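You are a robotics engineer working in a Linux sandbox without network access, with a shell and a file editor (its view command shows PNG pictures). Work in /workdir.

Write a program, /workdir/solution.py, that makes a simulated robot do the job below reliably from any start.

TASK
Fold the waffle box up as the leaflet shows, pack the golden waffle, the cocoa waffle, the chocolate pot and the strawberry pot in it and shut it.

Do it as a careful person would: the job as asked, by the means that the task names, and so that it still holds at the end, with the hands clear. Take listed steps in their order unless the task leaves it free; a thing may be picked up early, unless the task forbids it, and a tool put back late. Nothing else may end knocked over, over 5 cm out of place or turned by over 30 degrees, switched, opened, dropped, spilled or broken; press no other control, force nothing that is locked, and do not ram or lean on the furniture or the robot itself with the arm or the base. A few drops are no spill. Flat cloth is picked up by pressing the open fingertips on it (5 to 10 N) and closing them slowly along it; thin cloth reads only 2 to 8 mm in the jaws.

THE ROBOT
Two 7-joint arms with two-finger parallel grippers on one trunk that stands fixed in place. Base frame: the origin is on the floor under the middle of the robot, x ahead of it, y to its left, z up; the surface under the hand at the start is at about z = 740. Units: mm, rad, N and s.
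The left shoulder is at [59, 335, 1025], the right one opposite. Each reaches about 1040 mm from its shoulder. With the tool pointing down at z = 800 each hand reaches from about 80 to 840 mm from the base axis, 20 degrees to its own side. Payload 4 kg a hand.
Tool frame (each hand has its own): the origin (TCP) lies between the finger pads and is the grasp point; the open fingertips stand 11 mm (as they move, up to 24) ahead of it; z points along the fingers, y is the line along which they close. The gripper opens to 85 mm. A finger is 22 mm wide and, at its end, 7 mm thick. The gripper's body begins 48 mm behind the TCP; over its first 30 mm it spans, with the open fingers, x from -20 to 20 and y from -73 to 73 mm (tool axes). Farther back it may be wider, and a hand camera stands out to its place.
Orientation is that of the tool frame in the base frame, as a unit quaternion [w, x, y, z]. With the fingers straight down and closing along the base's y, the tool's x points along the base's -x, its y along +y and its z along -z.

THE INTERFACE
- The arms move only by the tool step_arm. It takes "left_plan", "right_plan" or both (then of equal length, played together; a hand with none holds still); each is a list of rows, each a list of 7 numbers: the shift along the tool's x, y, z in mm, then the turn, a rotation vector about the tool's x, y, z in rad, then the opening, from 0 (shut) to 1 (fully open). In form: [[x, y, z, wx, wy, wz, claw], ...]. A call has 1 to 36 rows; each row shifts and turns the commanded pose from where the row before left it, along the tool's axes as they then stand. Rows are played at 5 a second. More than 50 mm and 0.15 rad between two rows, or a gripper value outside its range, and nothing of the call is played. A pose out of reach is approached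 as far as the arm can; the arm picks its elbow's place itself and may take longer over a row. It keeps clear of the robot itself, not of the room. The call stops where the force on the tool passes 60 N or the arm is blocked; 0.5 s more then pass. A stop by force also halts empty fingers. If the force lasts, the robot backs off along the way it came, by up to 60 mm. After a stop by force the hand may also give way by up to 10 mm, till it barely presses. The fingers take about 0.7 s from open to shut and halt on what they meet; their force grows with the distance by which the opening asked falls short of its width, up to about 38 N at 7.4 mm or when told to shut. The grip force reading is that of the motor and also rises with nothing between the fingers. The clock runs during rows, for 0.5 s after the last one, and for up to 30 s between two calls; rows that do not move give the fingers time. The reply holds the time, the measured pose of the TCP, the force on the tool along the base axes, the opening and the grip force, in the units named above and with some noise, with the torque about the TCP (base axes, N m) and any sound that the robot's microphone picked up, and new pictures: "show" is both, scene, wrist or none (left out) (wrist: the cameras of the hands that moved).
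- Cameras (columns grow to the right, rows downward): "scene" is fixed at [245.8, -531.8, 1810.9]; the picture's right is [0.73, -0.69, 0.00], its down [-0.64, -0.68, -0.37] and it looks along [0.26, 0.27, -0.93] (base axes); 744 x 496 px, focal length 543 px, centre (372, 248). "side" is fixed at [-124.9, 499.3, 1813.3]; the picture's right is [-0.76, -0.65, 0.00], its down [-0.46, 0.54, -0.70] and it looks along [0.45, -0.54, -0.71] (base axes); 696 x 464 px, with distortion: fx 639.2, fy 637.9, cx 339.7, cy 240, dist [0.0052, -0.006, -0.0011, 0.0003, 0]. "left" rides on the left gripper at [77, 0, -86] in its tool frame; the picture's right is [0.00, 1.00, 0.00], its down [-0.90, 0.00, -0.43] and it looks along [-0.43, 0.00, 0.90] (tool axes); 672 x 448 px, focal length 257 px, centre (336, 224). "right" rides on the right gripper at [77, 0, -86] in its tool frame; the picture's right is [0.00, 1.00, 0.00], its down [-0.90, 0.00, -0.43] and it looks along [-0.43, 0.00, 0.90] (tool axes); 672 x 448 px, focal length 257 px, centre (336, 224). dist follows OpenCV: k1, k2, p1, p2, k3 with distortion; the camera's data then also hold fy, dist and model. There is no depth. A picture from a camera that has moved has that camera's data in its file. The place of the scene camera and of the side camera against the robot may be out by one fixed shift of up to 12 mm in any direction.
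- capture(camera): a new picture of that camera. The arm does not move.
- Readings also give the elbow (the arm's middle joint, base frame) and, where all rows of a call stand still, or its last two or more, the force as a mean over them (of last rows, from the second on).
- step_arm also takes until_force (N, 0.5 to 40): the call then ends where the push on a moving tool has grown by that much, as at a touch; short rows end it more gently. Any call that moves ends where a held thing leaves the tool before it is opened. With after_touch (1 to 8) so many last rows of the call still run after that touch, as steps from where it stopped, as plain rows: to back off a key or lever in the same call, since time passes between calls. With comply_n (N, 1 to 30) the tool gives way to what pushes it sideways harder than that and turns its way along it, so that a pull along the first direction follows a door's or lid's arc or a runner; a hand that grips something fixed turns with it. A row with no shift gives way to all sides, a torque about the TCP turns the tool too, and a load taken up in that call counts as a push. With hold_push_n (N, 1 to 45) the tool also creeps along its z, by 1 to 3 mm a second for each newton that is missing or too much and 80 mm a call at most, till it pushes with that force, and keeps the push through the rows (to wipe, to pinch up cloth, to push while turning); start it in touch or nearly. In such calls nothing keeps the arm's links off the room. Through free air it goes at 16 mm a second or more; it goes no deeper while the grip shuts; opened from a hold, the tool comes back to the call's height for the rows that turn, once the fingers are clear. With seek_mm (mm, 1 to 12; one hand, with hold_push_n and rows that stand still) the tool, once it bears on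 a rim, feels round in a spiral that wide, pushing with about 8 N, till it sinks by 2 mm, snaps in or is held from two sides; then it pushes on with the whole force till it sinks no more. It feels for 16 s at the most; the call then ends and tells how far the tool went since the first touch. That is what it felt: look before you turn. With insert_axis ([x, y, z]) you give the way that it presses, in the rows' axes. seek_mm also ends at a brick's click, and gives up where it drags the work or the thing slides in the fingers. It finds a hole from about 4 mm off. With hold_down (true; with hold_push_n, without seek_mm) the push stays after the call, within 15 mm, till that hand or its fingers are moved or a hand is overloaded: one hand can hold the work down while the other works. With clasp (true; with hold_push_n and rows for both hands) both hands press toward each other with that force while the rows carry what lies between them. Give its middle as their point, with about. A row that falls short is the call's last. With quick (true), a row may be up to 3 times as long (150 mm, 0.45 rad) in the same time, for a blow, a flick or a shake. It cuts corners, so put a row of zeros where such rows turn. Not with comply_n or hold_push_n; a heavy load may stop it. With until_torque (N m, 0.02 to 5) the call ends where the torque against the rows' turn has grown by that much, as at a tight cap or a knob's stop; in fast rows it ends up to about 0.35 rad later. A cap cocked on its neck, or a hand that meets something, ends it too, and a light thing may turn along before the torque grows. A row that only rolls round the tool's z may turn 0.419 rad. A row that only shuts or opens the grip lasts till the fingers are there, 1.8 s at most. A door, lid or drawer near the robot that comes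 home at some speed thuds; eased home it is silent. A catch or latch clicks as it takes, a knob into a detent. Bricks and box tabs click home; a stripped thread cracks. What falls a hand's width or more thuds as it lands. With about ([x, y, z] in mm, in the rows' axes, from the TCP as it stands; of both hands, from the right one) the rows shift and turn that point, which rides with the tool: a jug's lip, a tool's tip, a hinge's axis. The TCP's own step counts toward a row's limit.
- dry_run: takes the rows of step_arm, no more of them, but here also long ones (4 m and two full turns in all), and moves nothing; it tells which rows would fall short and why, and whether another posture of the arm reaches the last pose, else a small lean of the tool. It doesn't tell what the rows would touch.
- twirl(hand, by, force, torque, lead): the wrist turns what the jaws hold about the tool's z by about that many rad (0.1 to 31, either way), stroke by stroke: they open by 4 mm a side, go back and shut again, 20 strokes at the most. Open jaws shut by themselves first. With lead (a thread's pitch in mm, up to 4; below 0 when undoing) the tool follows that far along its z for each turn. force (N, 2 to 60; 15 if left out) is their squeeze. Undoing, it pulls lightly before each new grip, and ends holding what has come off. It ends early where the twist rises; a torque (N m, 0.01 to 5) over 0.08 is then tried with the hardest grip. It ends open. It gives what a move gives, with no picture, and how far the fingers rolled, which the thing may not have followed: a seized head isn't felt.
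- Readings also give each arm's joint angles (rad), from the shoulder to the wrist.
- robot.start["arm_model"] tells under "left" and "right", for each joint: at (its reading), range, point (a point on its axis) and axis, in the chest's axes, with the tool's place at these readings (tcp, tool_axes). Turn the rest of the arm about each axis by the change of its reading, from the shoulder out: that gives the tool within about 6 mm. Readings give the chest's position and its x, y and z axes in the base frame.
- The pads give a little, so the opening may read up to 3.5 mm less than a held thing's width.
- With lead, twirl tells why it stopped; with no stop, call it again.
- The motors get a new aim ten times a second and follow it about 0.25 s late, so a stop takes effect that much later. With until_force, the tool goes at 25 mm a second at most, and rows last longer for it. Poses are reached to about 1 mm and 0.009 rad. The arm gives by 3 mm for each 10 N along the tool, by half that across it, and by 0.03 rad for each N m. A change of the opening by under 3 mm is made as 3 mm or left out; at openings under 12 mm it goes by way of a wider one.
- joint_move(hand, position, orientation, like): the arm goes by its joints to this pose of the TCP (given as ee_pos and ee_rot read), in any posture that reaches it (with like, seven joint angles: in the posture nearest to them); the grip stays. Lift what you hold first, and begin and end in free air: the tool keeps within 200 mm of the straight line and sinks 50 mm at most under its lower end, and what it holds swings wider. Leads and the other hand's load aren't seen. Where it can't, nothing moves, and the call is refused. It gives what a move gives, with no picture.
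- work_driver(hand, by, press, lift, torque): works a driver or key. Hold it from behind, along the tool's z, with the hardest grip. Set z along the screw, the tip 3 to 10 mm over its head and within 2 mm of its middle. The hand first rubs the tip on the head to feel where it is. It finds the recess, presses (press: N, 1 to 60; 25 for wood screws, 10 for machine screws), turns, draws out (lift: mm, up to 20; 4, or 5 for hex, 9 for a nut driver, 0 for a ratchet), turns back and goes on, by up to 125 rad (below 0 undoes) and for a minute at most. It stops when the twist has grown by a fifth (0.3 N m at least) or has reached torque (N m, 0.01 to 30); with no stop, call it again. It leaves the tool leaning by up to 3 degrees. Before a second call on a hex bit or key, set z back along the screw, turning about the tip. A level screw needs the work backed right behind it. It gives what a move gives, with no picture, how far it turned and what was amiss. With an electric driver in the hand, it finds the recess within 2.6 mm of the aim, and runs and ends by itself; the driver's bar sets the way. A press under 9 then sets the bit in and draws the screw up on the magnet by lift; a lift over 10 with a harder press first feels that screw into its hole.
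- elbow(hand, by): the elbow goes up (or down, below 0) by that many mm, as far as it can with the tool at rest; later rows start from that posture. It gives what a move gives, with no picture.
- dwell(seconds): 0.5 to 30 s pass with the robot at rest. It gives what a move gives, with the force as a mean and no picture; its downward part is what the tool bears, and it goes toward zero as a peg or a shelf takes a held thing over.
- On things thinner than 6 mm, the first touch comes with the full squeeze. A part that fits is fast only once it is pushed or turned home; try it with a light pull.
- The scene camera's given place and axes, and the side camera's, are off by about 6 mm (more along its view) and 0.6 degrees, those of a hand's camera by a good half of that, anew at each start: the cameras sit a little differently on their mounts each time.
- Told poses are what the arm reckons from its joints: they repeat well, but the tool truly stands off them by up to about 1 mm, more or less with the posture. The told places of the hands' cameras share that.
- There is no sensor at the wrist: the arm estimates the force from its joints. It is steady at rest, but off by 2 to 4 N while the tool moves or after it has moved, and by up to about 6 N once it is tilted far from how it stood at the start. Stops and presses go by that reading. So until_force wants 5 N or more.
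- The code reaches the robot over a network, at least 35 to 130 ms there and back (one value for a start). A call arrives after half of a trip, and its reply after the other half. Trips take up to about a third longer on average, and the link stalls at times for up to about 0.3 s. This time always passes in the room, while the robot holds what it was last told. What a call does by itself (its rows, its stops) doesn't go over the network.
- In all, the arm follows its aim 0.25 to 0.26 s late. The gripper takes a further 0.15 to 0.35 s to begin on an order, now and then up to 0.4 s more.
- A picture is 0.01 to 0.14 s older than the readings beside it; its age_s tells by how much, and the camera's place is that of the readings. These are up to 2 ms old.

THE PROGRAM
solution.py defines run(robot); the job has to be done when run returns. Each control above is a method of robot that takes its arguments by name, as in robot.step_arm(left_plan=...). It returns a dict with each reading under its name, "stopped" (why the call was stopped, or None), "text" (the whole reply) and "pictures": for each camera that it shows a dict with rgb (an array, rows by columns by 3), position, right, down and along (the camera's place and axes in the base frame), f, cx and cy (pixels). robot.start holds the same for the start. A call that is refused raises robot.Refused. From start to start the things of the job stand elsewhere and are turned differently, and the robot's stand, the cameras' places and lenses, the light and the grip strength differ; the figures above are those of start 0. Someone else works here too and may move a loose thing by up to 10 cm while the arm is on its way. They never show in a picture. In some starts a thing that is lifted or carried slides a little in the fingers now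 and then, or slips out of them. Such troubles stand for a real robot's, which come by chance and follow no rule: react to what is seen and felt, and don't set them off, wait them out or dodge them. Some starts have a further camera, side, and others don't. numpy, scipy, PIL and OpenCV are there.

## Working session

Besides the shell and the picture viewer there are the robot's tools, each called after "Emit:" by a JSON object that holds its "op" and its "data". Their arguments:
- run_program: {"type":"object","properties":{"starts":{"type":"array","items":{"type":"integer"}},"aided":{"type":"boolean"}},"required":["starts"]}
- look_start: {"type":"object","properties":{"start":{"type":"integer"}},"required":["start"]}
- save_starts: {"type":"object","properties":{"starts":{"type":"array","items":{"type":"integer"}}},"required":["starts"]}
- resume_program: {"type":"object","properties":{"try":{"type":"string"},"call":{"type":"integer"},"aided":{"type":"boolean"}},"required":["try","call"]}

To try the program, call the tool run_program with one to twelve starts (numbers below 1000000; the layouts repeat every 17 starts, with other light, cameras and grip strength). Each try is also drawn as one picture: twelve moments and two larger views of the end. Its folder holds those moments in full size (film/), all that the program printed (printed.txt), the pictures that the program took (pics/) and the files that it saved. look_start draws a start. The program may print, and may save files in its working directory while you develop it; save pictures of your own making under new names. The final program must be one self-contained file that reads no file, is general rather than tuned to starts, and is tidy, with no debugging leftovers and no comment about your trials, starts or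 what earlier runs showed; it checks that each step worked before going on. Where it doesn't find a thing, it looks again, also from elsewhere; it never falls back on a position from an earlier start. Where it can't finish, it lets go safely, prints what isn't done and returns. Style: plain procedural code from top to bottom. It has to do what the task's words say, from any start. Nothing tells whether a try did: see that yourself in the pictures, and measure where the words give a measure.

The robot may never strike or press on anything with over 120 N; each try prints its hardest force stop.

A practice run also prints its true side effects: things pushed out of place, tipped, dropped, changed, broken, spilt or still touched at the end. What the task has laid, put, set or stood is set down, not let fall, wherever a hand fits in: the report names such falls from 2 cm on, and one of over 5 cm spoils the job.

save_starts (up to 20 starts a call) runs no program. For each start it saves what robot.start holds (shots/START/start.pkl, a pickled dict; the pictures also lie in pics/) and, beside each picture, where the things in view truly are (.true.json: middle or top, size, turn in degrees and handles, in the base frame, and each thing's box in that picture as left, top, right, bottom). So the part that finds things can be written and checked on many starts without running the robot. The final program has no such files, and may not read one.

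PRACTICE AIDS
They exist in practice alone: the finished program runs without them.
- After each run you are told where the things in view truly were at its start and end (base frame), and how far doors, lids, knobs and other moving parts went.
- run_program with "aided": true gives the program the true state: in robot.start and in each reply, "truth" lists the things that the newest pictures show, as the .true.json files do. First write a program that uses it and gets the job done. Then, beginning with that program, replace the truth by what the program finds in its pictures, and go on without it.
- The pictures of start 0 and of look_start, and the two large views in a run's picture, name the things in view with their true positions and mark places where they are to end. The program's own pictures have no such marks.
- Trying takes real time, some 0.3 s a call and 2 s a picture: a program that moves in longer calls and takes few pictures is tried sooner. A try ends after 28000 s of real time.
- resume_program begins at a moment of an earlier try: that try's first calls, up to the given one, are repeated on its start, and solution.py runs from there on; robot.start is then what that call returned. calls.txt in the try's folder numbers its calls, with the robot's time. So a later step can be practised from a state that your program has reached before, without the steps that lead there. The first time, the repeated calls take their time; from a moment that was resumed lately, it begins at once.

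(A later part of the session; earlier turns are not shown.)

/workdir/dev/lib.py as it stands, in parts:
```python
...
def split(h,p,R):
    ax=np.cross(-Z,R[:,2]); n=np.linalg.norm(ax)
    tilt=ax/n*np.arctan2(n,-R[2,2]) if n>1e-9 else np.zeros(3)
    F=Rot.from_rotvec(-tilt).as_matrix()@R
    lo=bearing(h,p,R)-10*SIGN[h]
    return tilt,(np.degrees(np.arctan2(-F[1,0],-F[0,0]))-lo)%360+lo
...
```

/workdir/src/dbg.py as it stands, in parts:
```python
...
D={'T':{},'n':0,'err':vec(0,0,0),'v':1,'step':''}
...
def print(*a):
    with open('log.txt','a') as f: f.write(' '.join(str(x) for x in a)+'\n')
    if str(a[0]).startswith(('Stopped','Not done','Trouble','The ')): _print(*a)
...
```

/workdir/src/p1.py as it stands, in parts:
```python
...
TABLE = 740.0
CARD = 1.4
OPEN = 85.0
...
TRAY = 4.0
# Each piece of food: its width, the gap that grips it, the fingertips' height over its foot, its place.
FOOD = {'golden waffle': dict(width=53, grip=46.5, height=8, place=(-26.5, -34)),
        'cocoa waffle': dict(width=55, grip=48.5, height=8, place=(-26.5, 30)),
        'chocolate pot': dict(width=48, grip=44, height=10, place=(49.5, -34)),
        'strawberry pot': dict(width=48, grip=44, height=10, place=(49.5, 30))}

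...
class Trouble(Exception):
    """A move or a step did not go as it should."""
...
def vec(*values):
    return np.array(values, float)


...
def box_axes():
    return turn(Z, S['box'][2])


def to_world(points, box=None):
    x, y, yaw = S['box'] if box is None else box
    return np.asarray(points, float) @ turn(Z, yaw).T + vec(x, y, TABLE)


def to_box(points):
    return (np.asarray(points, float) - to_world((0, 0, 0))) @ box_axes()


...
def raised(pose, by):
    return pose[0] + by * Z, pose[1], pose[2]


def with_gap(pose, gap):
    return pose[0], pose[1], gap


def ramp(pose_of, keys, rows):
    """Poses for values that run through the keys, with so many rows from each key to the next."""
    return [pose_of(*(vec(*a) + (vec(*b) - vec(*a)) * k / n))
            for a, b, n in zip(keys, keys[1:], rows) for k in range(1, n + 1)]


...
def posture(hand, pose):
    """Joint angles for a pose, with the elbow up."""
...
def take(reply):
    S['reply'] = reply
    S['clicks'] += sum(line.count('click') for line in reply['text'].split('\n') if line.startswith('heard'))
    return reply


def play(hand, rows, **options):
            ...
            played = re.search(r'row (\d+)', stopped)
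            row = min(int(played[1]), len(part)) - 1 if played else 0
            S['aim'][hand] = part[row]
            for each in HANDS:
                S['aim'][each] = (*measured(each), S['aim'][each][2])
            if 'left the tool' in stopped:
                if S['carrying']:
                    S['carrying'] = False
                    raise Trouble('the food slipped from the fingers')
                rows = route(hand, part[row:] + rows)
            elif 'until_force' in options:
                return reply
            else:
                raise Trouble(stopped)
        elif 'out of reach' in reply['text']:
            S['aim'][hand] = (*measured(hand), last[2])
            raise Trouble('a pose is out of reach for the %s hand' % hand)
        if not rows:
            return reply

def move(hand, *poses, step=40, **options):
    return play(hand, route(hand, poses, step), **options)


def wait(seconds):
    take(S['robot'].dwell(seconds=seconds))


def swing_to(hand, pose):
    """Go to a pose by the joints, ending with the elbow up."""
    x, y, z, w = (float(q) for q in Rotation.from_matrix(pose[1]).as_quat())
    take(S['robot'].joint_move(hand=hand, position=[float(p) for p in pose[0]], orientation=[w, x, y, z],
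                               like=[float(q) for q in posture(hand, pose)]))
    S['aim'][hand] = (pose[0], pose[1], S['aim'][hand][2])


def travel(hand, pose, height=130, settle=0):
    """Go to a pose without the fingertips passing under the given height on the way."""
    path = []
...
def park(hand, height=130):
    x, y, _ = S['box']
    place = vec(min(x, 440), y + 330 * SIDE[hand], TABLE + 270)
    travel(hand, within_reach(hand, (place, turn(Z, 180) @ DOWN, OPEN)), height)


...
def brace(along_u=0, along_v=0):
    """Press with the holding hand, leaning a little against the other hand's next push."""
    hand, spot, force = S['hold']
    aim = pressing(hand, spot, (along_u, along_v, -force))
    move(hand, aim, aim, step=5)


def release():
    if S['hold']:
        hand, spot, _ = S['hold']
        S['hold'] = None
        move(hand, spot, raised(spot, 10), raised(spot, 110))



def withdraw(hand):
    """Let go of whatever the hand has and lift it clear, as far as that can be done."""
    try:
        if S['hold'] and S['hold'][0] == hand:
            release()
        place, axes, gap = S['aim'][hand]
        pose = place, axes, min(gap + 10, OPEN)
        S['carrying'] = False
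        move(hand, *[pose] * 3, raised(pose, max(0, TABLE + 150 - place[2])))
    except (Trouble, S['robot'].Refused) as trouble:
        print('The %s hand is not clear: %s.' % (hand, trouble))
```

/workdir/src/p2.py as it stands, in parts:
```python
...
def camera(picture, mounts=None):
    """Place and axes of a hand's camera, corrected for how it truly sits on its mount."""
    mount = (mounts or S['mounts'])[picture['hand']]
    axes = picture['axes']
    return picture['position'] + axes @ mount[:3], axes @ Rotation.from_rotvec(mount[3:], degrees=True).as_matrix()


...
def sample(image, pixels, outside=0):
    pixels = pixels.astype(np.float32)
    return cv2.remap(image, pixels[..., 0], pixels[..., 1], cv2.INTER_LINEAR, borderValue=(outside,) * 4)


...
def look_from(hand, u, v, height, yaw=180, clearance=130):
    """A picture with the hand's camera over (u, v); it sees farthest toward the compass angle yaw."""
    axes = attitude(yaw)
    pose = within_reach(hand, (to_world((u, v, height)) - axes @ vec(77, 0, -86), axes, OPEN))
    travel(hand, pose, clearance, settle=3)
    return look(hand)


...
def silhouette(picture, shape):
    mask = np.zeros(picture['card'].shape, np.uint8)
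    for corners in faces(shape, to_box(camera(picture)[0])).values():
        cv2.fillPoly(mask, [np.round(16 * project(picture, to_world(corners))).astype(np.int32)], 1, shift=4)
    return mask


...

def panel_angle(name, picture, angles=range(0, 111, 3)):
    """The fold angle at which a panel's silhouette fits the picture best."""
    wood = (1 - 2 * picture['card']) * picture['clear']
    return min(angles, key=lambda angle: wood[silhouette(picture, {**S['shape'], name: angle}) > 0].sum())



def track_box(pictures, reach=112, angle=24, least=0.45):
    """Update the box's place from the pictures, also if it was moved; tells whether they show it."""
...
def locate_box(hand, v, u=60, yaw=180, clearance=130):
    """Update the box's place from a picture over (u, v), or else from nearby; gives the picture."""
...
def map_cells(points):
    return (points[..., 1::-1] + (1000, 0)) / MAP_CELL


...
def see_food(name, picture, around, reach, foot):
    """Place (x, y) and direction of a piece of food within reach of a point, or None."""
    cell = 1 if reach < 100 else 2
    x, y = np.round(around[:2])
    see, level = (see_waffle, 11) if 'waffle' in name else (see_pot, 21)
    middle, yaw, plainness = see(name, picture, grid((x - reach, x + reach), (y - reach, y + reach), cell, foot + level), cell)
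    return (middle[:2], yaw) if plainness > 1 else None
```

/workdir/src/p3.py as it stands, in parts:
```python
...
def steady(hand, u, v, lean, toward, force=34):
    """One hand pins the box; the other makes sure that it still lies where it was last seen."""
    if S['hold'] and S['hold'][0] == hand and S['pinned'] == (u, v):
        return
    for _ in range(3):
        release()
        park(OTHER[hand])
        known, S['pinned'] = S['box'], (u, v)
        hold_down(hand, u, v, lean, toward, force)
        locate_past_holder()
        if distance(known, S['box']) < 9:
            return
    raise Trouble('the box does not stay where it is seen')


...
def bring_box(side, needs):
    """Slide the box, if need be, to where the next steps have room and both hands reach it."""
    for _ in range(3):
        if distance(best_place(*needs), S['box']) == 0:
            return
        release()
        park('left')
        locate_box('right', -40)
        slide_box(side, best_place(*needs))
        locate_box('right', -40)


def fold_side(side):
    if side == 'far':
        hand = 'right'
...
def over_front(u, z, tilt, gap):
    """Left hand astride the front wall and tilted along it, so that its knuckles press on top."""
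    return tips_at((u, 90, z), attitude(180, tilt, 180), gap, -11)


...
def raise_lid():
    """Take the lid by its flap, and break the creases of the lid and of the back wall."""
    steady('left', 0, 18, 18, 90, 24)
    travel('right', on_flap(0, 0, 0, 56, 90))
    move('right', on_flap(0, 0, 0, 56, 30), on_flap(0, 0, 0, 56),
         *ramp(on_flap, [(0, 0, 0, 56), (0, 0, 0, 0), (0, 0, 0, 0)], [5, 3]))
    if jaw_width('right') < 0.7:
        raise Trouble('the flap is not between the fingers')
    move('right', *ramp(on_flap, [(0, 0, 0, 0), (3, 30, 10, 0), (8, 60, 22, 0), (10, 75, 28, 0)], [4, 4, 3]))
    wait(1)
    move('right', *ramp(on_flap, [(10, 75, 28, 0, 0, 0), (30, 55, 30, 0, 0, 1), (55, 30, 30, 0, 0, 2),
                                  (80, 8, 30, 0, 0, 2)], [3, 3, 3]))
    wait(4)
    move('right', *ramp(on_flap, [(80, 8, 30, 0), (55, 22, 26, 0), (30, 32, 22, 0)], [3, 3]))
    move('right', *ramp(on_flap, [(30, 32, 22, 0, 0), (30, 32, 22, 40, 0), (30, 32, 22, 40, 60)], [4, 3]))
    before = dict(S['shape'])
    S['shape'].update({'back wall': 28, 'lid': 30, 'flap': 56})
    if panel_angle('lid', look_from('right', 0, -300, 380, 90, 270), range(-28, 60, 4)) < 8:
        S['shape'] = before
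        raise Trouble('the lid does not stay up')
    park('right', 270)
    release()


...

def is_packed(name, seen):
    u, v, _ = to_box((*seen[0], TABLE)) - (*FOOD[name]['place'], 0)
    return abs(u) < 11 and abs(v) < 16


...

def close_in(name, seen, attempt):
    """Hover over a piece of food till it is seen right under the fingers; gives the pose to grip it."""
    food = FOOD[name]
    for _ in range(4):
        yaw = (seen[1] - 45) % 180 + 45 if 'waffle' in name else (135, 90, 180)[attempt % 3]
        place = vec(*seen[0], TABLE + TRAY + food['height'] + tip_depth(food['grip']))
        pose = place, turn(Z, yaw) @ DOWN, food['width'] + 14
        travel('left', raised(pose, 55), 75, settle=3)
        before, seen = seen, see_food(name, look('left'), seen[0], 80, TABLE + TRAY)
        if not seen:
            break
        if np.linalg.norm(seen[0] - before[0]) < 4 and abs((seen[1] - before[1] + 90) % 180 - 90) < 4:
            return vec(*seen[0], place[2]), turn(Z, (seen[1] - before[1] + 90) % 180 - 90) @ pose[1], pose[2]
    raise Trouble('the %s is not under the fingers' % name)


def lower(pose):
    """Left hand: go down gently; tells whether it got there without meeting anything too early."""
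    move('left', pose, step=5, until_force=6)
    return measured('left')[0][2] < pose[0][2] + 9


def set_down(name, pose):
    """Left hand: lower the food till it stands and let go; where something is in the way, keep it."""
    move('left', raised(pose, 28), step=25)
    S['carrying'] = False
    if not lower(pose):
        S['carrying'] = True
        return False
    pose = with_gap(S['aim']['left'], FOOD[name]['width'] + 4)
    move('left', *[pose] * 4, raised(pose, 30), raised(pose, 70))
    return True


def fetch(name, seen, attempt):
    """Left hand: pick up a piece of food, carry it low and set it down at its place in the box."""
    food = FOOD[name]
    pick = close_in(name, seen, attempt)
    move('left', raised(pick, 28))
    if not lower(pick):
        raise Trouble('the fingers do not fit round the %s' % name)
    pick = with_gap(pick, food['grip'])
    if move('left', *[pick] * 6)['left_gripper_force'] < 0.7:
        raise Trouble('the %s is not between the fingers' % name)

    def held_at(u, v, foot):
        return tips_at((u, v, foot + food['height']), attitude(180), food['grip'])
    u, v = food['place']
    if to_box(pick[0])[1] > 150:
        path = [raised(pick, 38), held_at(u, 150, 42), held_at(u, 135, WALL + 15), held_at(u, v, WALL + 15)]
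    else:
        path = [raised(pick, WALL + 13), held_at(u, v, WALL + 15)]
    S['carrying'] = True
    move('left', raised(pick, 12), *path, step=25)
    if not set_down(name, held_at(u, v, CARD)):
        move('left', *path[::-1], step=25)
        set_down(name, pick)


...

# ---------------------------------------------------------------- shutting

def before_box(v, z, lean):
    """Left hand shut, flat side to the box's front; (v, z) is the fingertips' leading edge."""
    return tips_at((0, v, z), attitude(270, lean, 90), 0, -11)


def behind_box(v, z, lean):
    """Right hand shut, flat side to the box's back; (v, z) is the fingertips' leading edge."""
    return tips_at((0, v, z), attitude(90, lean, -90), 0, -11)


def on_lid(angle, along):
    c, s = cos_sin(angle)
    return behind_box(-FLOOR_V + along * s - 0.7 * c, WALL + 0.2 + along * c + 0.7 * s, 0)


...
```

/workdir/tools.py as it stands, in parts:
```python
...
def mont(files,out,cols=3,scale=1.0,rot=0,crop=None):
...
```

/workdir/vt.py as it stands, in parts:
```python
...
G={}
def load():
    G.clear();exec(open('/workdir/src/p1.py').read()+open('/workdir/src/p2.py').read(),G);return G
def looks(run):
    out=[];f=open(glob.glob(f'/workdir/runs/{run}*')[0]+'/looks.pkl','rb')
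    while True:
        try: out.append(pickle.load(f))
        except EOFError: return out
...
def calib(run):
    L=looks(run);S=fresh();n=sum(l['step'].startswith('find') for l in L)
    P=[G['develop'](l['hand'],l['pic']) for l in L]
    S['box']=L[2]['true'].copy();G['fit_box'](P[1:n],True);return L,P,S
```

```bash
cd /workdir && cp -r src src_061 && python3 - <<'E'
import re
def sub(f,a,b,n=1):
    s=open(f).read();assert s.count(a)>=1,(f,a);open(f,'w').write(s.replace(a,b) if n==0 else s.replace(a,b,n))
p1,p2,p3='src/p1.py','src/p2.py','src/p3.py'
sub(p1,"place=(-26.5, -34)","place=(-26.5, -36)");sub(p1,"place=(-26.5, 30)","place=(-26.5, 28)")
sub(p1,"place=(49.5, -34)","place=(49.5, -36)");sub(p1,"place=(49.5, 30)","place=(49.5, 28)")
sub(p1,"""                    raise Trouble('the food slipped from the fingers')
                rows = route""","""                    raise Trouble('the food slipped from the fingers')
                if S['hold'] and S['hold'][0] != hand:
                    brace()
                rows = route""")
sub(p1,"""    take(S['robot'].joint_move(hand=hand, position=[float(p) for p in pose[0]], orientation=[w, x, y, z],
                               like=[float(q) for q in posture(hand, pose)]))
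    S['aim'][hand] = (pose[0], pose[1], S['aim'][hand][2])
""","""    try:
        take(S['robot'].joint_move(hand=hand, position=[float(p) for p in pose[0]], orientation=[w, x, y, z],
                                   like=[float(q) for q in posture(hand, pose)]))
        S['aim'][hand] = (pose[0], pose[1], S['aim'][hand][2])
    except S['robot'].Refused:
        move(hand, pose)
""")
sub(p1,"""        move(hand, spot, raised(spot, 10), raised(spot, 110))



def withdraw""","""        move(hand, spot, raised(spot, 10), raised(spot, 110))


def withdraw""")
sub(p1,'''    """Let go of whatever the hand has and lift it clear, as far as that can be done."""
    try:
        if S['hold'] and S['hold'][0] == hand:
            release()
        place, axes, gap = S['aim'][hand]
        pose = place, axes, min(gap + 10, OPEN)
        S['carrying'] = False
''','''    """Let go of whatever the hand has, setting food down first, and lift the hand clear."""
    try:
        if S['hold'] and S['hold'][0] == hand:
            release()
        if S['carrying'] and hand == 'left':
            S['carrying'] = False
            move(hand, raised(S['aim'][hand], TABLE + 28 - S['aim'][hand][0][2]), step=5, until_force=6)
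        place, axes, gap = S['aim'][hand]
        pose = place, axes, min(gap + 10, OPEN)
''')
sub(p2,'''def panel_angle(name, picture, angles=range(0, 111, 3)):
    """The fold angle at which a panel's silhouette fits the picture best."""
    wood = (1 - 2 * picture['card']) * picture['clear']
    return min(angles, key=lambda angle: wood[silhouette(picture, {**S['shape'], name: angle}) > 0].sum())


''','''def over_bare_table(picture):
    """The pixels that would show bare wood if the box were not there."""
    place, axes = camera(picture)
    rows, columns = np.indices(picture['card'].shape)
    rays = np.dstack([columns - picture['cx'], rows - picture['cy'], np.full(rows.shape, picture['f'])]) @ axes.T
    return sample(S['room'], map_cells(place + rays * (TABLE - place[2]) / np.minimum(rays[..., 2:], -1))) > 4


def panel_angle(name, picture, angles=range(0, 111, 3)):
    """The fold angle at which a panel's silhouette fits the picture best."""
    wood = (1 - 2 * picture['card']) * picture['clear'] * over_bare_table(picture)
    return min(angles, key=lambda angle: wood[silhouette(picture, {**S['shape'], name: angle}) > 0].sum())

''')
sub(p3,"""    for _ in range(3):
        move('left', *ramp(over_front, [(30, 16, 42, 9), (30, -14, 42, 9), (30, -14, 42, 9)], [12, 2]))
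        move('left', *[over_front(30, -14, 42, 0)] * 5, *[over_front(30, -18, 42, 0)] * 4)
        move('left', *[over_front(30, -14, 42, 14)] * 6)
        move('left', *[over_front(30, 10, 42, 14)] * 3)
""","""    for force in (30, 32, 34, 34, 34):
        reply = move('left', *ramp(over_front, [(30, 16, 42, 9), (30, -14, 42, 9), (30, -14, 42, 9)], [12, 2]))
        z = -np.clip(14 * force / max(reply['left_wrist_force'][2], 1), 14, 21)
        move('left', *[over_front(30, z, 42, 0)] * 5, *[over_front(30, z - 3, 42, 0)] * 4)
        move('left', *[over_front(30, z, 42, 14)] * 7)
        move('left', *[over_front(30, 10, 42, 14)] * 3)
""")
sub(p3,"""(30, 55, 30, 0, 0, 1), (55, 30, 30, 0, 0, 2),
                                  (80, 8, 30, 0, 0, 2)], [3, 3, 3]))""","""(30, 55, 30, 0, 0, 0), (55, 30, 30, 0, 0, 1),
                                  (80, 8, 30, 0, 0, 1)], [4, 4, 6]))""")
s=open(p3).read()
a=s.index("def is_packed");b=s.index("def close_in")
s=s[:a]+'''def is_packed(name, picture):
    place = to_world((*FOOD[name]['place'], 0))
    seen = see_food(name, picture, place, 70, TABLE + CARD)
    return bool(seen) and (np.abs(vec(*seen[0] - place[:2], 0) @ box_axes()) < (11, 16, 1)).all()


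def find_food(name, picture):
    """Place and direction of a piece of food, from the view over the box and the tray or from others."""
    for view in (None, (130, 200, 330, 180), (0, 130, 330, 90), (0, 200, 330, 250)):
        picture = look_from('left', *view) if view else picture
        seen = see_food(name, picture, to_world((0, 180, 0)), 340, TABLE + TRAY)
        if seen:
            return seen
    raise Trouble('the %s is not to be seen' % name)


'''+s[b:]
a=s.index("def set_down");b=s.index("def fetch")
s=s[:a]+'''def set_down(pose):
    """Left hand: lower the food till it stands; tells whether nothing was in the way."""
    move('left', raised(pose, 28), step=25)
    S['carrying'] = False
    return lower(pose)


'''+s[b:]
a=s.index("    if not set_down(name, held_at");b=s.index("# ---------------------------------------------------------------- shutting")
s=s[:a]+'''    if not set_down(held_at(u, v, CARD)):
        S['carrying'] = True
        move('left', *path[::-1], step=25)
        set_down(pick)
    pose = with_gap(S['aim']['left'], food['width'] + 4)
    move('left', *[pose] * 4, raised(pose, 30), raised(pose, 70))


def pack():
    """Fetch piece after piece till one picture shows all of them at their places in the box."""
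    attempts = dict.fromkeys(FOOD, 0)
    while True:
        picture = locate_box('left', -20, 0, 90)
        name = next((name for name in FOOD if not is_packed(name, picture)), None)
        if name is None:
            return
        if attempts[name] == 5:
            raise Trouble('the %s is not in the box' % name)
        try:
            fetch(name, find_food(name, picture), attempts[name])
        except Trouble as trouble:
            print('Trouble: %s.' % trouble)
            withdraw('left')
        attempts[name] += 1


'''+s[b:]
open(p3,'w').write(s)
E
cat > t10.py <<'E'
from vt import *
load()
import sys
for r in sys.argv[1:]:
    L,P,S=calib(r);n=sum(l['step'].startswith('find') for l in L)
    G['map_table'](P[1:n])
    l,p=[(l,p) for l,p in zip(L,P) if l['step'].startswith('pack')][-1]
    S['box']=l['box'];S['shape']=l['shape'];G['track_box']([p])
    o=[]
    for name in G['FOOD']:
        place=G['to_world']((*G['FOOD'][name]['place'],0));x,y=np.round(place[:2])
        see, level = (G['see_waffle'], 11) if 'waffle' in name else (G['see_pot'], 21)
        m,yaw,pl=see(name,p,G['grid']((x-70,x+70),(y-70,y+70),1,741.4+level),1)
        o.append(f"{name[:4]} {pl:.2f} off {(m-place)[:2].round(0)} err {(m[:2]-l['T'][name]['centre'][:2]).round(0)}")
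    print(r,*o,sep=' | ')
E
python3 t10.py 059_start104 059_start111 061_start102 061_start103 061_start107 061_start109 061_start110 061_start112
```

```text
059_start104 | gold 1.50 off [ 2. -3.] err [-0.  1.] | coco 1.49 off [7. 3.] err [-1.  1.] | choc 2.11 off [-0.  4.] err [0. 2.] | stra 1.99 off [-1.  3.] err [0. 1.]
059_start111 | gold 1.46 off [-0. -2.] err [0. 1.] | coco 1.44 off [2. 3.] err [0. 1.] | choc 2.05 off [-0.  2.] err [0. 2.] | stra 1.94 off [-2.  3.] err [-1.  1.]
061_start102 | gold 1.47 off [ 4. -3.] err [-2.  2.] | coco 1.46 off [4. 4.] err [-2.  2.] | choc 1.99 off [1. 4.] err [-2.  3.] | stra 1.72 off [-2.  4.] err [-2.  2.]
061_start103 | gold 1.50 off [ 3. -7.] err [1. 1.] | coco 1.49 off [3. 2.] err [2. 1.] | choc 2.22 off [1. 4.] err [0. 1.] | stra 2.13 off [1. 4.] err [0. 1.]
061_start107 | gold 1.49 off [ 2. -4.] err [-0.  1.] | coco 1.50 off [4. 2.] err [-0.  1.] | choc 2.02 off [0. 1.] err [-1.  1.] | stra 1.96 off [-1.  3.] err [-1.  1.]
061_start109 | gold 1.49 off [ 2. -5.] err [-1.  1.] | coco 1.51 off [2. 3.] err [-1.  1.] | choc 2.06 off [-1.  1.] err [0. 1.] | stra 2.01 off [-0.  3.] err [-1.  0.]
061_start110 | gold 1.51 off [ 3. -6.] err [0. 1.] | coco 1.50 off [4. 3.] err [0. 1.] | choc 2.13 off [1. 4.] err [0. 1.] | stra 2.12 off [3. 3.] err [1. 0.]
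061_start112 | gold 1.48 off [  3. -10.] err [-0.  1.] | coco 1.46 off [6. 0.] err [2. 0.] | choc 2.08 off [0. 2.] err [-1.  0.] | stra 1.96 off [1. 3.] err [ 0. -1.]
```

```bash
cd /workdir && python3 - <<'E'
def sub(f,a,b,n=1):
    s=open(f).read();assert s.count(a)>=1,(f,a);open(f,'w').write(s.replace(a,b) if n==0 else s.replace(a,b,n))
p1,p2,p3='src/p1.py','src/p2.py','src/p3.py'
sub(p3,'''    place = to_world((*FOOD[name]['place'], 0))
    seen = see_food(name, picture, place, 70, TABLE + CARD)
    return bool(seen) and (np.abs(vec(*seen[0] - place[:2], 0) @ box_axes()) < (11, 16, 1)).all()
''','''    """Whether a piece of food lies at its place, or between that and the nearest walls."""
    place = FOOD[name]['place']
    seen = see_food(name, picture, to_world((*place, 0)), 70, TABLE + CARD)
    if not seen:
        return False
    u, v = (to_box((*seen[0], TABLE))[:2] - place) * np.sign(place)
    return -11 < u < 18 and -12 < v < 30
''')
sub(p3,'''    park('left')
    picture = look_from('right', 170, 0, 300)
    if panel_angle('lid', picture, range(30, 95, 2)) < 84:
        raise Trouble('the lid does not stay shut')
    park('right')
''','''    park('left')
    picture = look_from('right', 0, -30, 300, 90)
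    track_box([picture], 24, 6)
    S['shape']['lid'] = panel_angle('lid', picture, range(0, 95, 2))
    park('right', 270)
    if S['shape']['lid'] < 84:
        raise Trouble('the lid does not stay shut')
''')
E
cat > x1.py <<'E'

def check():
    S['shape'].update({'back wall': 90, 'lid': 90, 'flap': 88})
    park('left')
    picture = look_from('right', 0, -30, 300, 90, 270)
    track_box([picture], 24, 6)
    S['shape']['lid'] = panel_angle('lid', picture, range(0, 95, 2))
    print('   true', {k:D['T']['waffle box '+k]['now'] for k in ('back wall','lid','lid flap','wall top')})
    park('right', 270)

def shut():
    check()
    for stage in range(4):
        travel('left', before_box(130, 60, 35))
        move('left', before_box(115, 30, 35), before_box(95, 15, 35))
        move('right', behind_box(-290, 240, 10), behind_box(-290, 110, 15), behind_box(-240, 38, 15))
        move('right', *[behind_box(*key) for key in
                        ((-150, 36, 15), (-125, 40, 12), (-108, 44, 10), (-98, 45, 8), (-92, 45, 6))], step=8)
        move('right', behind_box(-92, 52, 4), behind_box(-89, 59, 2), behind_box(-80, 68, 0), step=4)
        move('right', on_lid(55, 22), on_lid(60, 25), on_lid(64, 45), on_lid(68, 70), step=6)
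        move('left', before_box(150, 25, 35), before_box(150, 60, 4), before_box(135, 60, 4))
        if stage>0:
            move('left', before_box(85, 60, 4), step=4)
            move('right', on_lid(72, 70), on_lid(76, 70), on_lid(80, 70), step=2)
            move('left', before_box(100, 64, 4), before_box(130, 100, 10), step=8)
        if stage==2: move('right', on_lid(84, 90), step=8)
        if stage==3: move('right', on_lid(84, 90), on_lid(88, 120), on_lid(92, 150), step=8)
        wait(4)
        move('right', raised(S['aim']['right'],60), step=5)
        check()
E
./b v -r 061_start109 8 -x x1.py
```

```text
runs/061_start109 resume at call 217
```

Emit:
{"op": "resume_program", "data": {"try": "061_start109", "call": 217, "aided": true}}

```text
start 109: the program ran to its end; ended at 682 s after 67 calls; force stops 0; side effects: none; picture: runs/063_start109/film.png
truly, at the start (base frame, mm): waffle box middle [487.0, -275.0, 741.0], turned -176.0 degrees; golden waffle middle [613.0, 112.0, 754.0], turned -85.0 degrees; waffle box inside top [487.0, -276.0, 742.0], turned -176.0 degrees; cocoa waffle middle [525.0, 112.0, 754.0], turned -94.0 degrees; chocolate pot middle [440.0, 154.0, 755.0], turned -90.0 degrees; strawberry pot middle [440.0, 70.0, 755.0], turned -90.0 degrees; order tray middle [528.0, 112.0, 746.0], turned -90.0 degrees; waffle box right front ear middle [363.0, -165.0, 741.0], turned to -0.0 degrees (shut 90.0, open 0.0); waffle box front wall middle [478.0, -156.0, 741.0], turned to -0.0 degrees (shut 90.0, open 0.0); waffle box wall top middle [475.0, -126.0, 741.0], turned to -0.0 degrees (shut 90.0, open 0.0); waffle box right side middle [372.0, -284.0, 741.0], turned to -0.0 degrees (shut 90.0, open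 0.0); waffle box inner wall middle [473.0, -98.0, 741.0], turned to 0.0 degrees (shut 90.0, open 0.0); waffle box left front ear middle [593.0, -147.0, 741.0], turned to -0.0 degrees (shut 90.0, open 0.0); waffle box left side middle [602.0, -265.0, 741.0], turned to -0.0 degrees (shut 90.0, open 0.0); waffle box right back ear middle [381.0, -402.0, 741.0], turned to 0.0 degrees (shut 90.0, open 0.0); waffle box back wall middle [496.0, -393.0, 741.0], turned to -0.0 degrees (shut 90.0, open 0.0)
truly, at the end (base frame, mm): waffle box middle [449.0, -130.0, 741.0], turned -178.0 degrees; golden waffle middle [426.0, -170.0, 752.0], turned 3.0 degrees; waffle box inside top [449.0, -131.0, 742.0], turned -178.0 degrees; cocoa waffle middle [423.0, -98.0, 752.0], turned 2.0 degrees; chocolate pot middle [499.0, -162.0, 753.0], turned -43.0 degrees; strawberry pot middle [497.0, -95.0, 753.0], turned -36.0 degrees; order tray middle [533.0, 131.0, 746.0], turned -94.0 degrees; waffle box wall top middle [445.0, -40.0, 795.0], turned to 83.4 degrees (shut 90.0, open 0.0); waffle box front wall middle [445.0, -38.0, 768.0], turned to 89.5 degrees (shut 90.0, open 0.0); waffle box back wall middle [453.0, -223.0, 768.0], turned to 88.5 degrees (shut 90.0, open 0.0); waffle box inner wall middle [445.0, -43.0, 769.0], turned to 95.8 degrees (shut 90.0, open 0.0); waffle box right back ear middle [393.0, -223.0, 768.0], turned to 89.5 degrees (shut 90.0, open 0.0); waffle box left front ear middle [504.0, -38.0, 768.0], turned to 89.6 degrees (shut 90.0, open 0.0); waffle box lid flap middle [445.0, -46.0, 766.0], turned to 86.6 degrees (shut 90.0, open 0.0); waffle box right front ear middle [386.0, -43.0, 768.0], turned to 89.6 degrees (shut 90.0, open 0.0); waffle box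 left back ear middle [512.0, -218.0, 768.0], turned to 89.5 degrees (shut 90.0, open 0.0)
truly, parts that move: waffle box right front ear turns from 90 (shut) to 0 (open) degrees: -0 at the start, -9.9 to 147.1 on the way, 89.6 at the end; waffle box front wall turns from 90 (shut) to 0 (open) degrees: -0 at the start, -0.1 to 90.5 on the way, 89.5 at the end; waffle box wall top turns from 90 (shut) to 0 (open) degrees: -0 at the start, -0.4 to 87 on the way, 83.4 at the end; waffle box right side turns from 90 (shut) to 0 (open) degrees: -0 at the start, -0 to 142.6 on the way, 89.5 at the end; waffle box inner wall turns from 90 (shut) to 0 (open) degrees: 0 at the start, 0 to 156.3 on the way, 95.8 at the end; waffle box left front ear turns from 90 (shut) to 0 (open) degrees: -0 at the start, -10.9 to 145.1 on the way, 89.6 at the end; waffle box left side turns from 90 (shut) to 0 (open) degrees: -0 at the start, -0 to 143.1 on the way, 89 at the end; waffle box right back ear turns from 90 (shut) to 0 (open) degrees: 0 at the start, -9.8 to 146.4 on the way, 89.5 at the end
```

```bash
cd /workdir && ./lp 063 8 8 200 | grep -E '>|true|STOP|Troub|CRASH'; python3 -c "
from vt import *
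L=looks('063');mont([Image.fromarray(l['pic']['rgb']) for l in L],'v/a.png',3,0.75)"
```

```text
  > track_box True box 448.7,-155.0,3.0 MISS -1.2,1.2,-0.0
  > panel_angle lid 88 true 30.9
   true {'back wall': 27.6, 'lid': 30.9, 'lid flap': 55.6, 'wall top': 83.8}
  > track_box True box 447.9,-150.6,2.9 MISS -1.7,1.3,0.1
  > panel_angle lid 88 true 37.2
   true {'back wall': 79.6, 'lid': 37.2, 'lid flap': 55.9, 'wall top': 83.7}
  > track_box True box 446.8,-139.9,3.1 MISS -2.7,7.0,0.3
  > panel_angle lid 82 true 80.1
   true {'back wall': 87.0, 'lid': 80.1, 'lid flap': 93.0, 'wall top': 83.6}
  > track_box True box 447.8,-134.7,2.4 MISS -1.4,1.2,-0.2
  > panel_angle lid 86 true 86.5
   true {'back wall': 87.5, 'lid': 86.5, 'lid flap': 91.6, 'wall top': 83.6}
  > track_box True box 449.8,-128.5,2.6 MISS 1.1,1.6,0.2
  > panel_angle lid 88 true 93.4
   true {'back wall': 87.4, 'lid': 93.4, 'lid flap': 86.6, 'wall top': 83.4}
```

View /workdir/v/a.png

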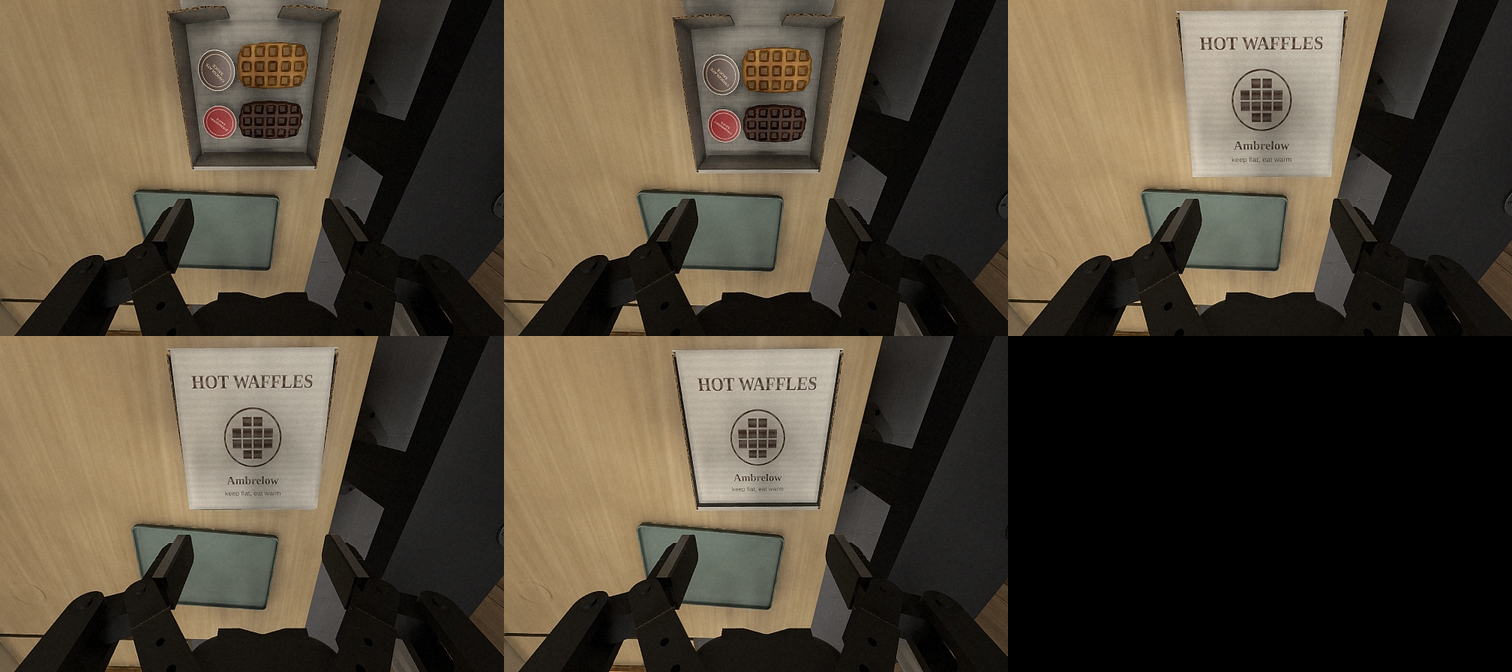

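```bash
cd /workdir && python3 - <<'E'
def sub(f,a,b,n=1):
    s=open(f).read();assert s.count(a)>=1,(f,a);open(f,'w').write(s.replace(a,b) if n==0 else s.replace(a,b,n))
p1,p2,p3='src/p1.py','src/p2.py','src/p3.py'
sub(p3,'''    picture = look_from('right', 0, -30, 300, 90)
    track_box([picture], 24, 6)
    S['shape']['lid'] = panel_angle('lid', picture, range(0, 95, 2))
    park('right', 270)
    if S['shape']['lid'] < 84:
        raise Trouble('the lid does not stay shut')
''','''    picture = look_from('right', 0, -5, 240, 90, 90)
    park('right', 270)
    track_box([picture], 24, 6)
    if panel_angle('lid', picture, range(40, 92)) < 86 or any(is_packed(name, picture) for name in FOOD if 'pot' in name):
        raise Trouble('the lid does not stay shut')
''')
sub('x1.py','''    picture = look_from('right', 0, -30, 300, 90, 270)
    track_box([picture], 24, 6)
    S['shape']['lid'] = panel_angle('lid', picture, range(0, 95, 2))
''','''    picture = look_from('right', 0, -5, 240, 90, 270)
    track_box([picture], 24, 6)
    panel_angle('lid', picture, range(40, 92))
    print('  >',[is_packed(name, picture) for name in FOOD])
''')
sub('x1.py','''def shut():
    check()
''','''def shut():
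''')
E
./b v -r 061_start102 8 -x x1.py
```

```text
runs/061_start102 resume at call 234
```

Emit:
{"op": "resume_program", "data": {"try": "061_start102", "call": 234, "aided": true}}

```text
start 102: the program ran to its end; ended at 717 s after 63 calls; force stops 0; side effects: none; picture: runs/064_start102/film.png
truly, at the start (base frame, mm): waffle box middle [505.0, -321.0, 741.0], turned -176.0 degrees; golden waffle middle [567.0, 50.0, 754.0], turned -96.0 degrees; waffle box inside top [505.0, -322.0, 742.0], turned -176.0 degrees; cocoa waffle middle [481.0, 67.0, 754.0], turned -105.0 degrees; chocolate pot middle [405.0, 125.0, 755.0], turned -101.0 degrees; strawberry pot middle [389.0, 42.0, 755.0], turned -101.0 degrees; order tray middle [483.0, 66.0, 746.0], turned -101.0 degrees; waffle box right side middle [390.0, -330.0, 741.0], turned to -0.0 degrees (shut 90.0, open 0.0); waffle box front wall middle [496.0, -202.0, 741.0], turned to -0.0 degrees (shut 90.0, open 0.0); waffle box right front ear middle [381.0, -211.0, 741.0], turned to -0.0 degrees (shut 90.0, open 0.0); waffle box wall top middle [493.0, -173.0, 741.0], turned to -0.0 degrees (shut 90.0, open 0.0); waffle box inner wall middle [491.0, -144.0, 741.0], turned to -0.0 degrees (shut 90.0, open 0.0); waffle box back wall middle [514.0, -440.0, 741.0], turned to -0.0 degrees (shut 90.0, open 0.0); waffle box left side middle [620.0, -312.0, 741.0], turned to -0.0 degrees (shut 90.0, open 0.0); waffle box right back ear middle [399.0, -448.0, 741.0], turned to 0.0 degrees (shut 90.0, open 0.0); waffle box left front ear middle [610.0, -193.0, 741.0], turned to -0.0 degrees (shut 90.0, open 0.0)
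truly, at the end (base frame, mm): waffle box middle [413.0, -159.0, 741.0], turned -177.0 degrees; golden waffle middle [391.0, -198.0, 752.0], turned 1.0 degrees; waffle box inside top [414.0, -160.0, 742.0], turned -177.0 degrees; cocoa waffle middle [388.0, -127.0, 752.0], turned 3.0 degrees; chocolate pot middle [465.0, -187.0, 753.0], turned -53.0 degrees; strawberry pot middle [459.0, -123.0, 753.0], turned -53.0 degrees; order tray middle [487.0, 87.0, 746.0], turned -105.0 degrees; waffle box wall top middle [409.0, -69.0, 795.0], turned to 84.0 degrees (shut 90.0, open 0.0); waffle box front wall middle [409.0, -67.0, 768.0], turned to 89.5 degrees (shut 90.0, open 0.0); waffle box inner wall middle [409.0, -72.0, 769.0], turned to 95.2 degrees (shut 90.0, open 0.0); waffle box back wall middle [418.0, -251.0, 768.0], turned to 89.1 degrees (shut 90.0, open 0.0); waffle box left front ear middle [468.0, -66.0, 768.0], turned to 89.6 degrees (shut 90.0, open 0.0); waffle box right back ear middle [358.0, -252.0, 768.0], turned to 89.6 degrees (shut 90.0, open 0.0); waffle box lid flap middle [409.0, -75.0, 766.0], turned to 87.3 degrees (shut 90.0, open 0.0); waffle box right front ear middle [349.0, -72.0, 768.0], turned to 89.6 degrees (shut 90.0, open 0.0); waffle box left back ear middle [478.0, -245.0, 768.0], turned to 89.6 degrees (shut 90.0, open 0.0)
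truly, parts that move: waffle box right side turns from 90 (shut) to 0 (open) degrees: -0 at the start, -0 to 141.8 on the way, 89.5 at the end; waffle box front wall turns from 90 (shut) to 0 (open) degrees: -0 at the start, -0.1 to 90.5 on the way, 89.5 at the end; waffle box right front ear turns from 90 (shut) to 0 (open) degrees: -0 at the start, -8.3 to 149.2 on the way, 89.6 at the end; waffle box wall top turns from 90 (shut) to 0 (open) degrees: -0 at the start, -0.5 to 87.1 on the way, 84 at the end; waffle box inner wall turns from 90 (shut) to 0 (open) degrees: -0 at the start, -0 to 156.3 on the way, 95.2 at the end; waffle box back wall turns from 90 (shut) to 0 (open) degrees: -0 at the start, -0.2 to 90.4 on the way, 89.1 at the end; waffle box left side turns from 90 (shut) to 0 (open) degrees: -0 at the start, -0 to 142.7 on the way, 89.2 at the end; waffle box right back ear turns from 90 (shut) to 0 (open) degrees: 0 at the start, -8.3 to 147.7 on the way, 89.6 at the end
```

```bash
cd /workdir && ./lp 064 8 8 200 | grep -E '>|true|STOP|Troub|CRASH' | grep -v 'None'; python3 -c "
from vt import *
L=looks('064');mont([Image.fromarray(l['pic']['rgb']) for l in L],'v/a.png',4,0.55)"
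```

```text
  > track_box True box 413.7,-177.2,3.1 MISS 0.1,1.0,0.2
  > panel_angle lid 89 true 50.1
  > see_food golden waffle 390.0,-217.1 yaw 1 MISS -2.0,0.9
  > see_food cocoa waffle 389.1,-146.1 yaw 5 MISS 1.1,0.9
  > see_food chocolate pot 463.0,-206.0 yaw 0 MISS -2.0,2.0
  > see_food strawberry pot 457.0,-142.0 yaw 0 MISS -2.0,1.0
  > [np.True_, np.True_, np.True_, np.True_]
   true {'back wall': 79.8, 'lid': 50.1, 'lid flap': 52.5, 'wall top': 84.3}
  > track_box True box 414.2,-167.8,3.1 MISS 0.7,7.1,0.4
  > panel_angle lid 82 true 80.5
  > [False, False, False, False]
   true {'back wall': 87.0, 'lid': 80.5, 'lid flap': 93.0, 'wall top': 84.2}
  > track_box True box 411.2,-165.0,3.1 MISS -2.0,0.5,0.4
  > panel_angle lid 87 true 85.2
  > [False, False, False, False]
   true {'back wall': 90.0, 'lid': 85.2, 'lid flap': 93.8, 'wall top': 84.1}
  > track_box True box 408.3,-158.6,3.2 MISS -4.9,0.4,0.6
  > panel_angle lid 89 true 92.8
  > [False, False, False, False]
   true {'back wall': 87.5, 'lid': 92.8, 'lid flap': 87.3, 'wall top': 84.0}
```

View /workdir/v/a.png

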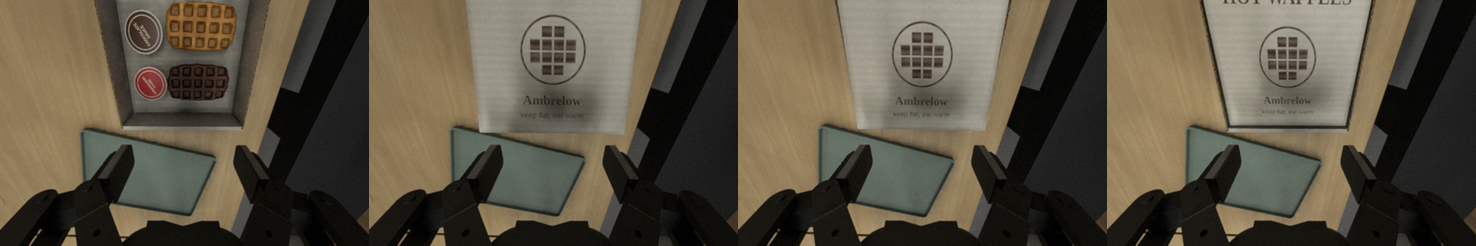

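```bash
cd /workdir && python3 - <<'E'
def sub(f,a,b,n=1):
    s=open(f).read();assert s.count(a)>=1,(f,a);open(f,'w').write(s.replace(a,b) if n==0 else s.replace(a,b,n))
sub('src/p3.py',"range(40, 92)) < 86 or any(is_packed(name, picture) for name in FOOD if 'pot' in name):","range(40, 92)) < 88 or is_packed('strawberry pot', picture):")
E
cat > sm2 <<'E'
#!/usr/bin/env python3
import sys,glob,re
for d in sorted(sum((glob.glob(f'/workdir/runs/{a}*') for a in sys.argv[1:]),[])):
    try: t=open(d+'/log.txt').read()
    except FileNotFoundError: continue
    n=int(d.split('start')[1]);L=t.split('\n')
    tr=[l[:90] for l in L if l.startswith(('Trouble','Not done','CRASH','The '))]
    stops=[l.split()[0]+' '+l.split('STOP')[1][12:60] for l in L if 'STOP' in l and 'until' not in l and 'touch' not in l]
    pa=' '.join(f"{m[0][:1]}{m[0].split()[-1][:2]}{m[1]}/{float(m[2]):.0f}" for m in re.findall(r'panel_angle ([a-z ]+) (-?\d+) true (-?[\d.]+)',t) if 'ear' not in m[0])
    miss=max(max(abs(float(x)) for x in m.split(',')[:2]) for m in re.findall(r'track_box True .* MISS (\S+)',t)[1:])
    s4=t[t.find('== 4'):t.find('== 5')]
    presses=len(re.findall(r'L 2\d,\d+,3[4-9] ',s4))
    fm=max(float(m) for m in re.findall(r'F=\S+,(-?\d+) ',s4) or [0])
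    wt=re.findall(r'wt=(\d+)',t)[-1:]
    print(d[-12:],'L',n%17,re.findall(r'== end call (\d+)',t),'presses',presses,'F',fm,'wt',wt,'miss',miss,'lost',t.count('track_box False'),'|',pa,'|',*tr,*stops)
E
chmod +x sm2; ./sm2 061; ./b v
```

```text
061_start102 L 0 ['269'] presses 3 F 30.0 wt ['85'] miss 3.8 lost 0 | fsi87/83 iwa87/92 ffl75/73 fwi99/93 lli32/30 lli76/92 lli94/92 | Trouble: the lid does not stay shut. #201 row 6 (left hand): the held thing left the tool;
061_start103 L 1 ['239'] presses 2 F 35.0 wt ['80'] miss 2.8 lost 0 | fsi87/83 iwa93/92 ffl78/73 fwi96/92 lli32/26 lli90/92 |
061_start107 L 5 ['243'] presses 1 F 31.0 wt ['87'] miss 2.9 lost 0 | fsi87/83 iwa93/92 ffl78/74 fwi96/91 lli36/29 lli90/92 | #183 row 6 (left hand): the held thing left the tool;
061_start109 L 7 ['253'] presses 1 F 32.0 wt ['85'] miss 2.9 lost 0 | fsi87/84 iwa90/92 ffl75/73 fwi96/92 lli32/30 lli30/92 lli40/92 | Trouble: the lid does not stay shut. Trouble: the lid does not stay shut. Not done: shutting the lid. #184 row 6 (left hand): the held thing left the tool;
061_start110 L 8 ['248'] presses 2 F 35.0 wt ['87'] miss 2.9 lost 0 | fsi87/83 iwa96/92 ffl78/73 fwi99/94 lli36/27 lli90/92 | #102 row 8 (left hand): the held thing left the tool; #106 row 7 (left hand): the held thing left the tool;
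061_start112 L 10 ['245'] presses 1 F 46.0 wt ['84'] miss 2.6 lost 0 | fsi87/83 iwa96/92 ffl78/74 fwi102/95 lli36/30 lli90/92 | #101 row 10 (left hand): the held thing left the tool
```

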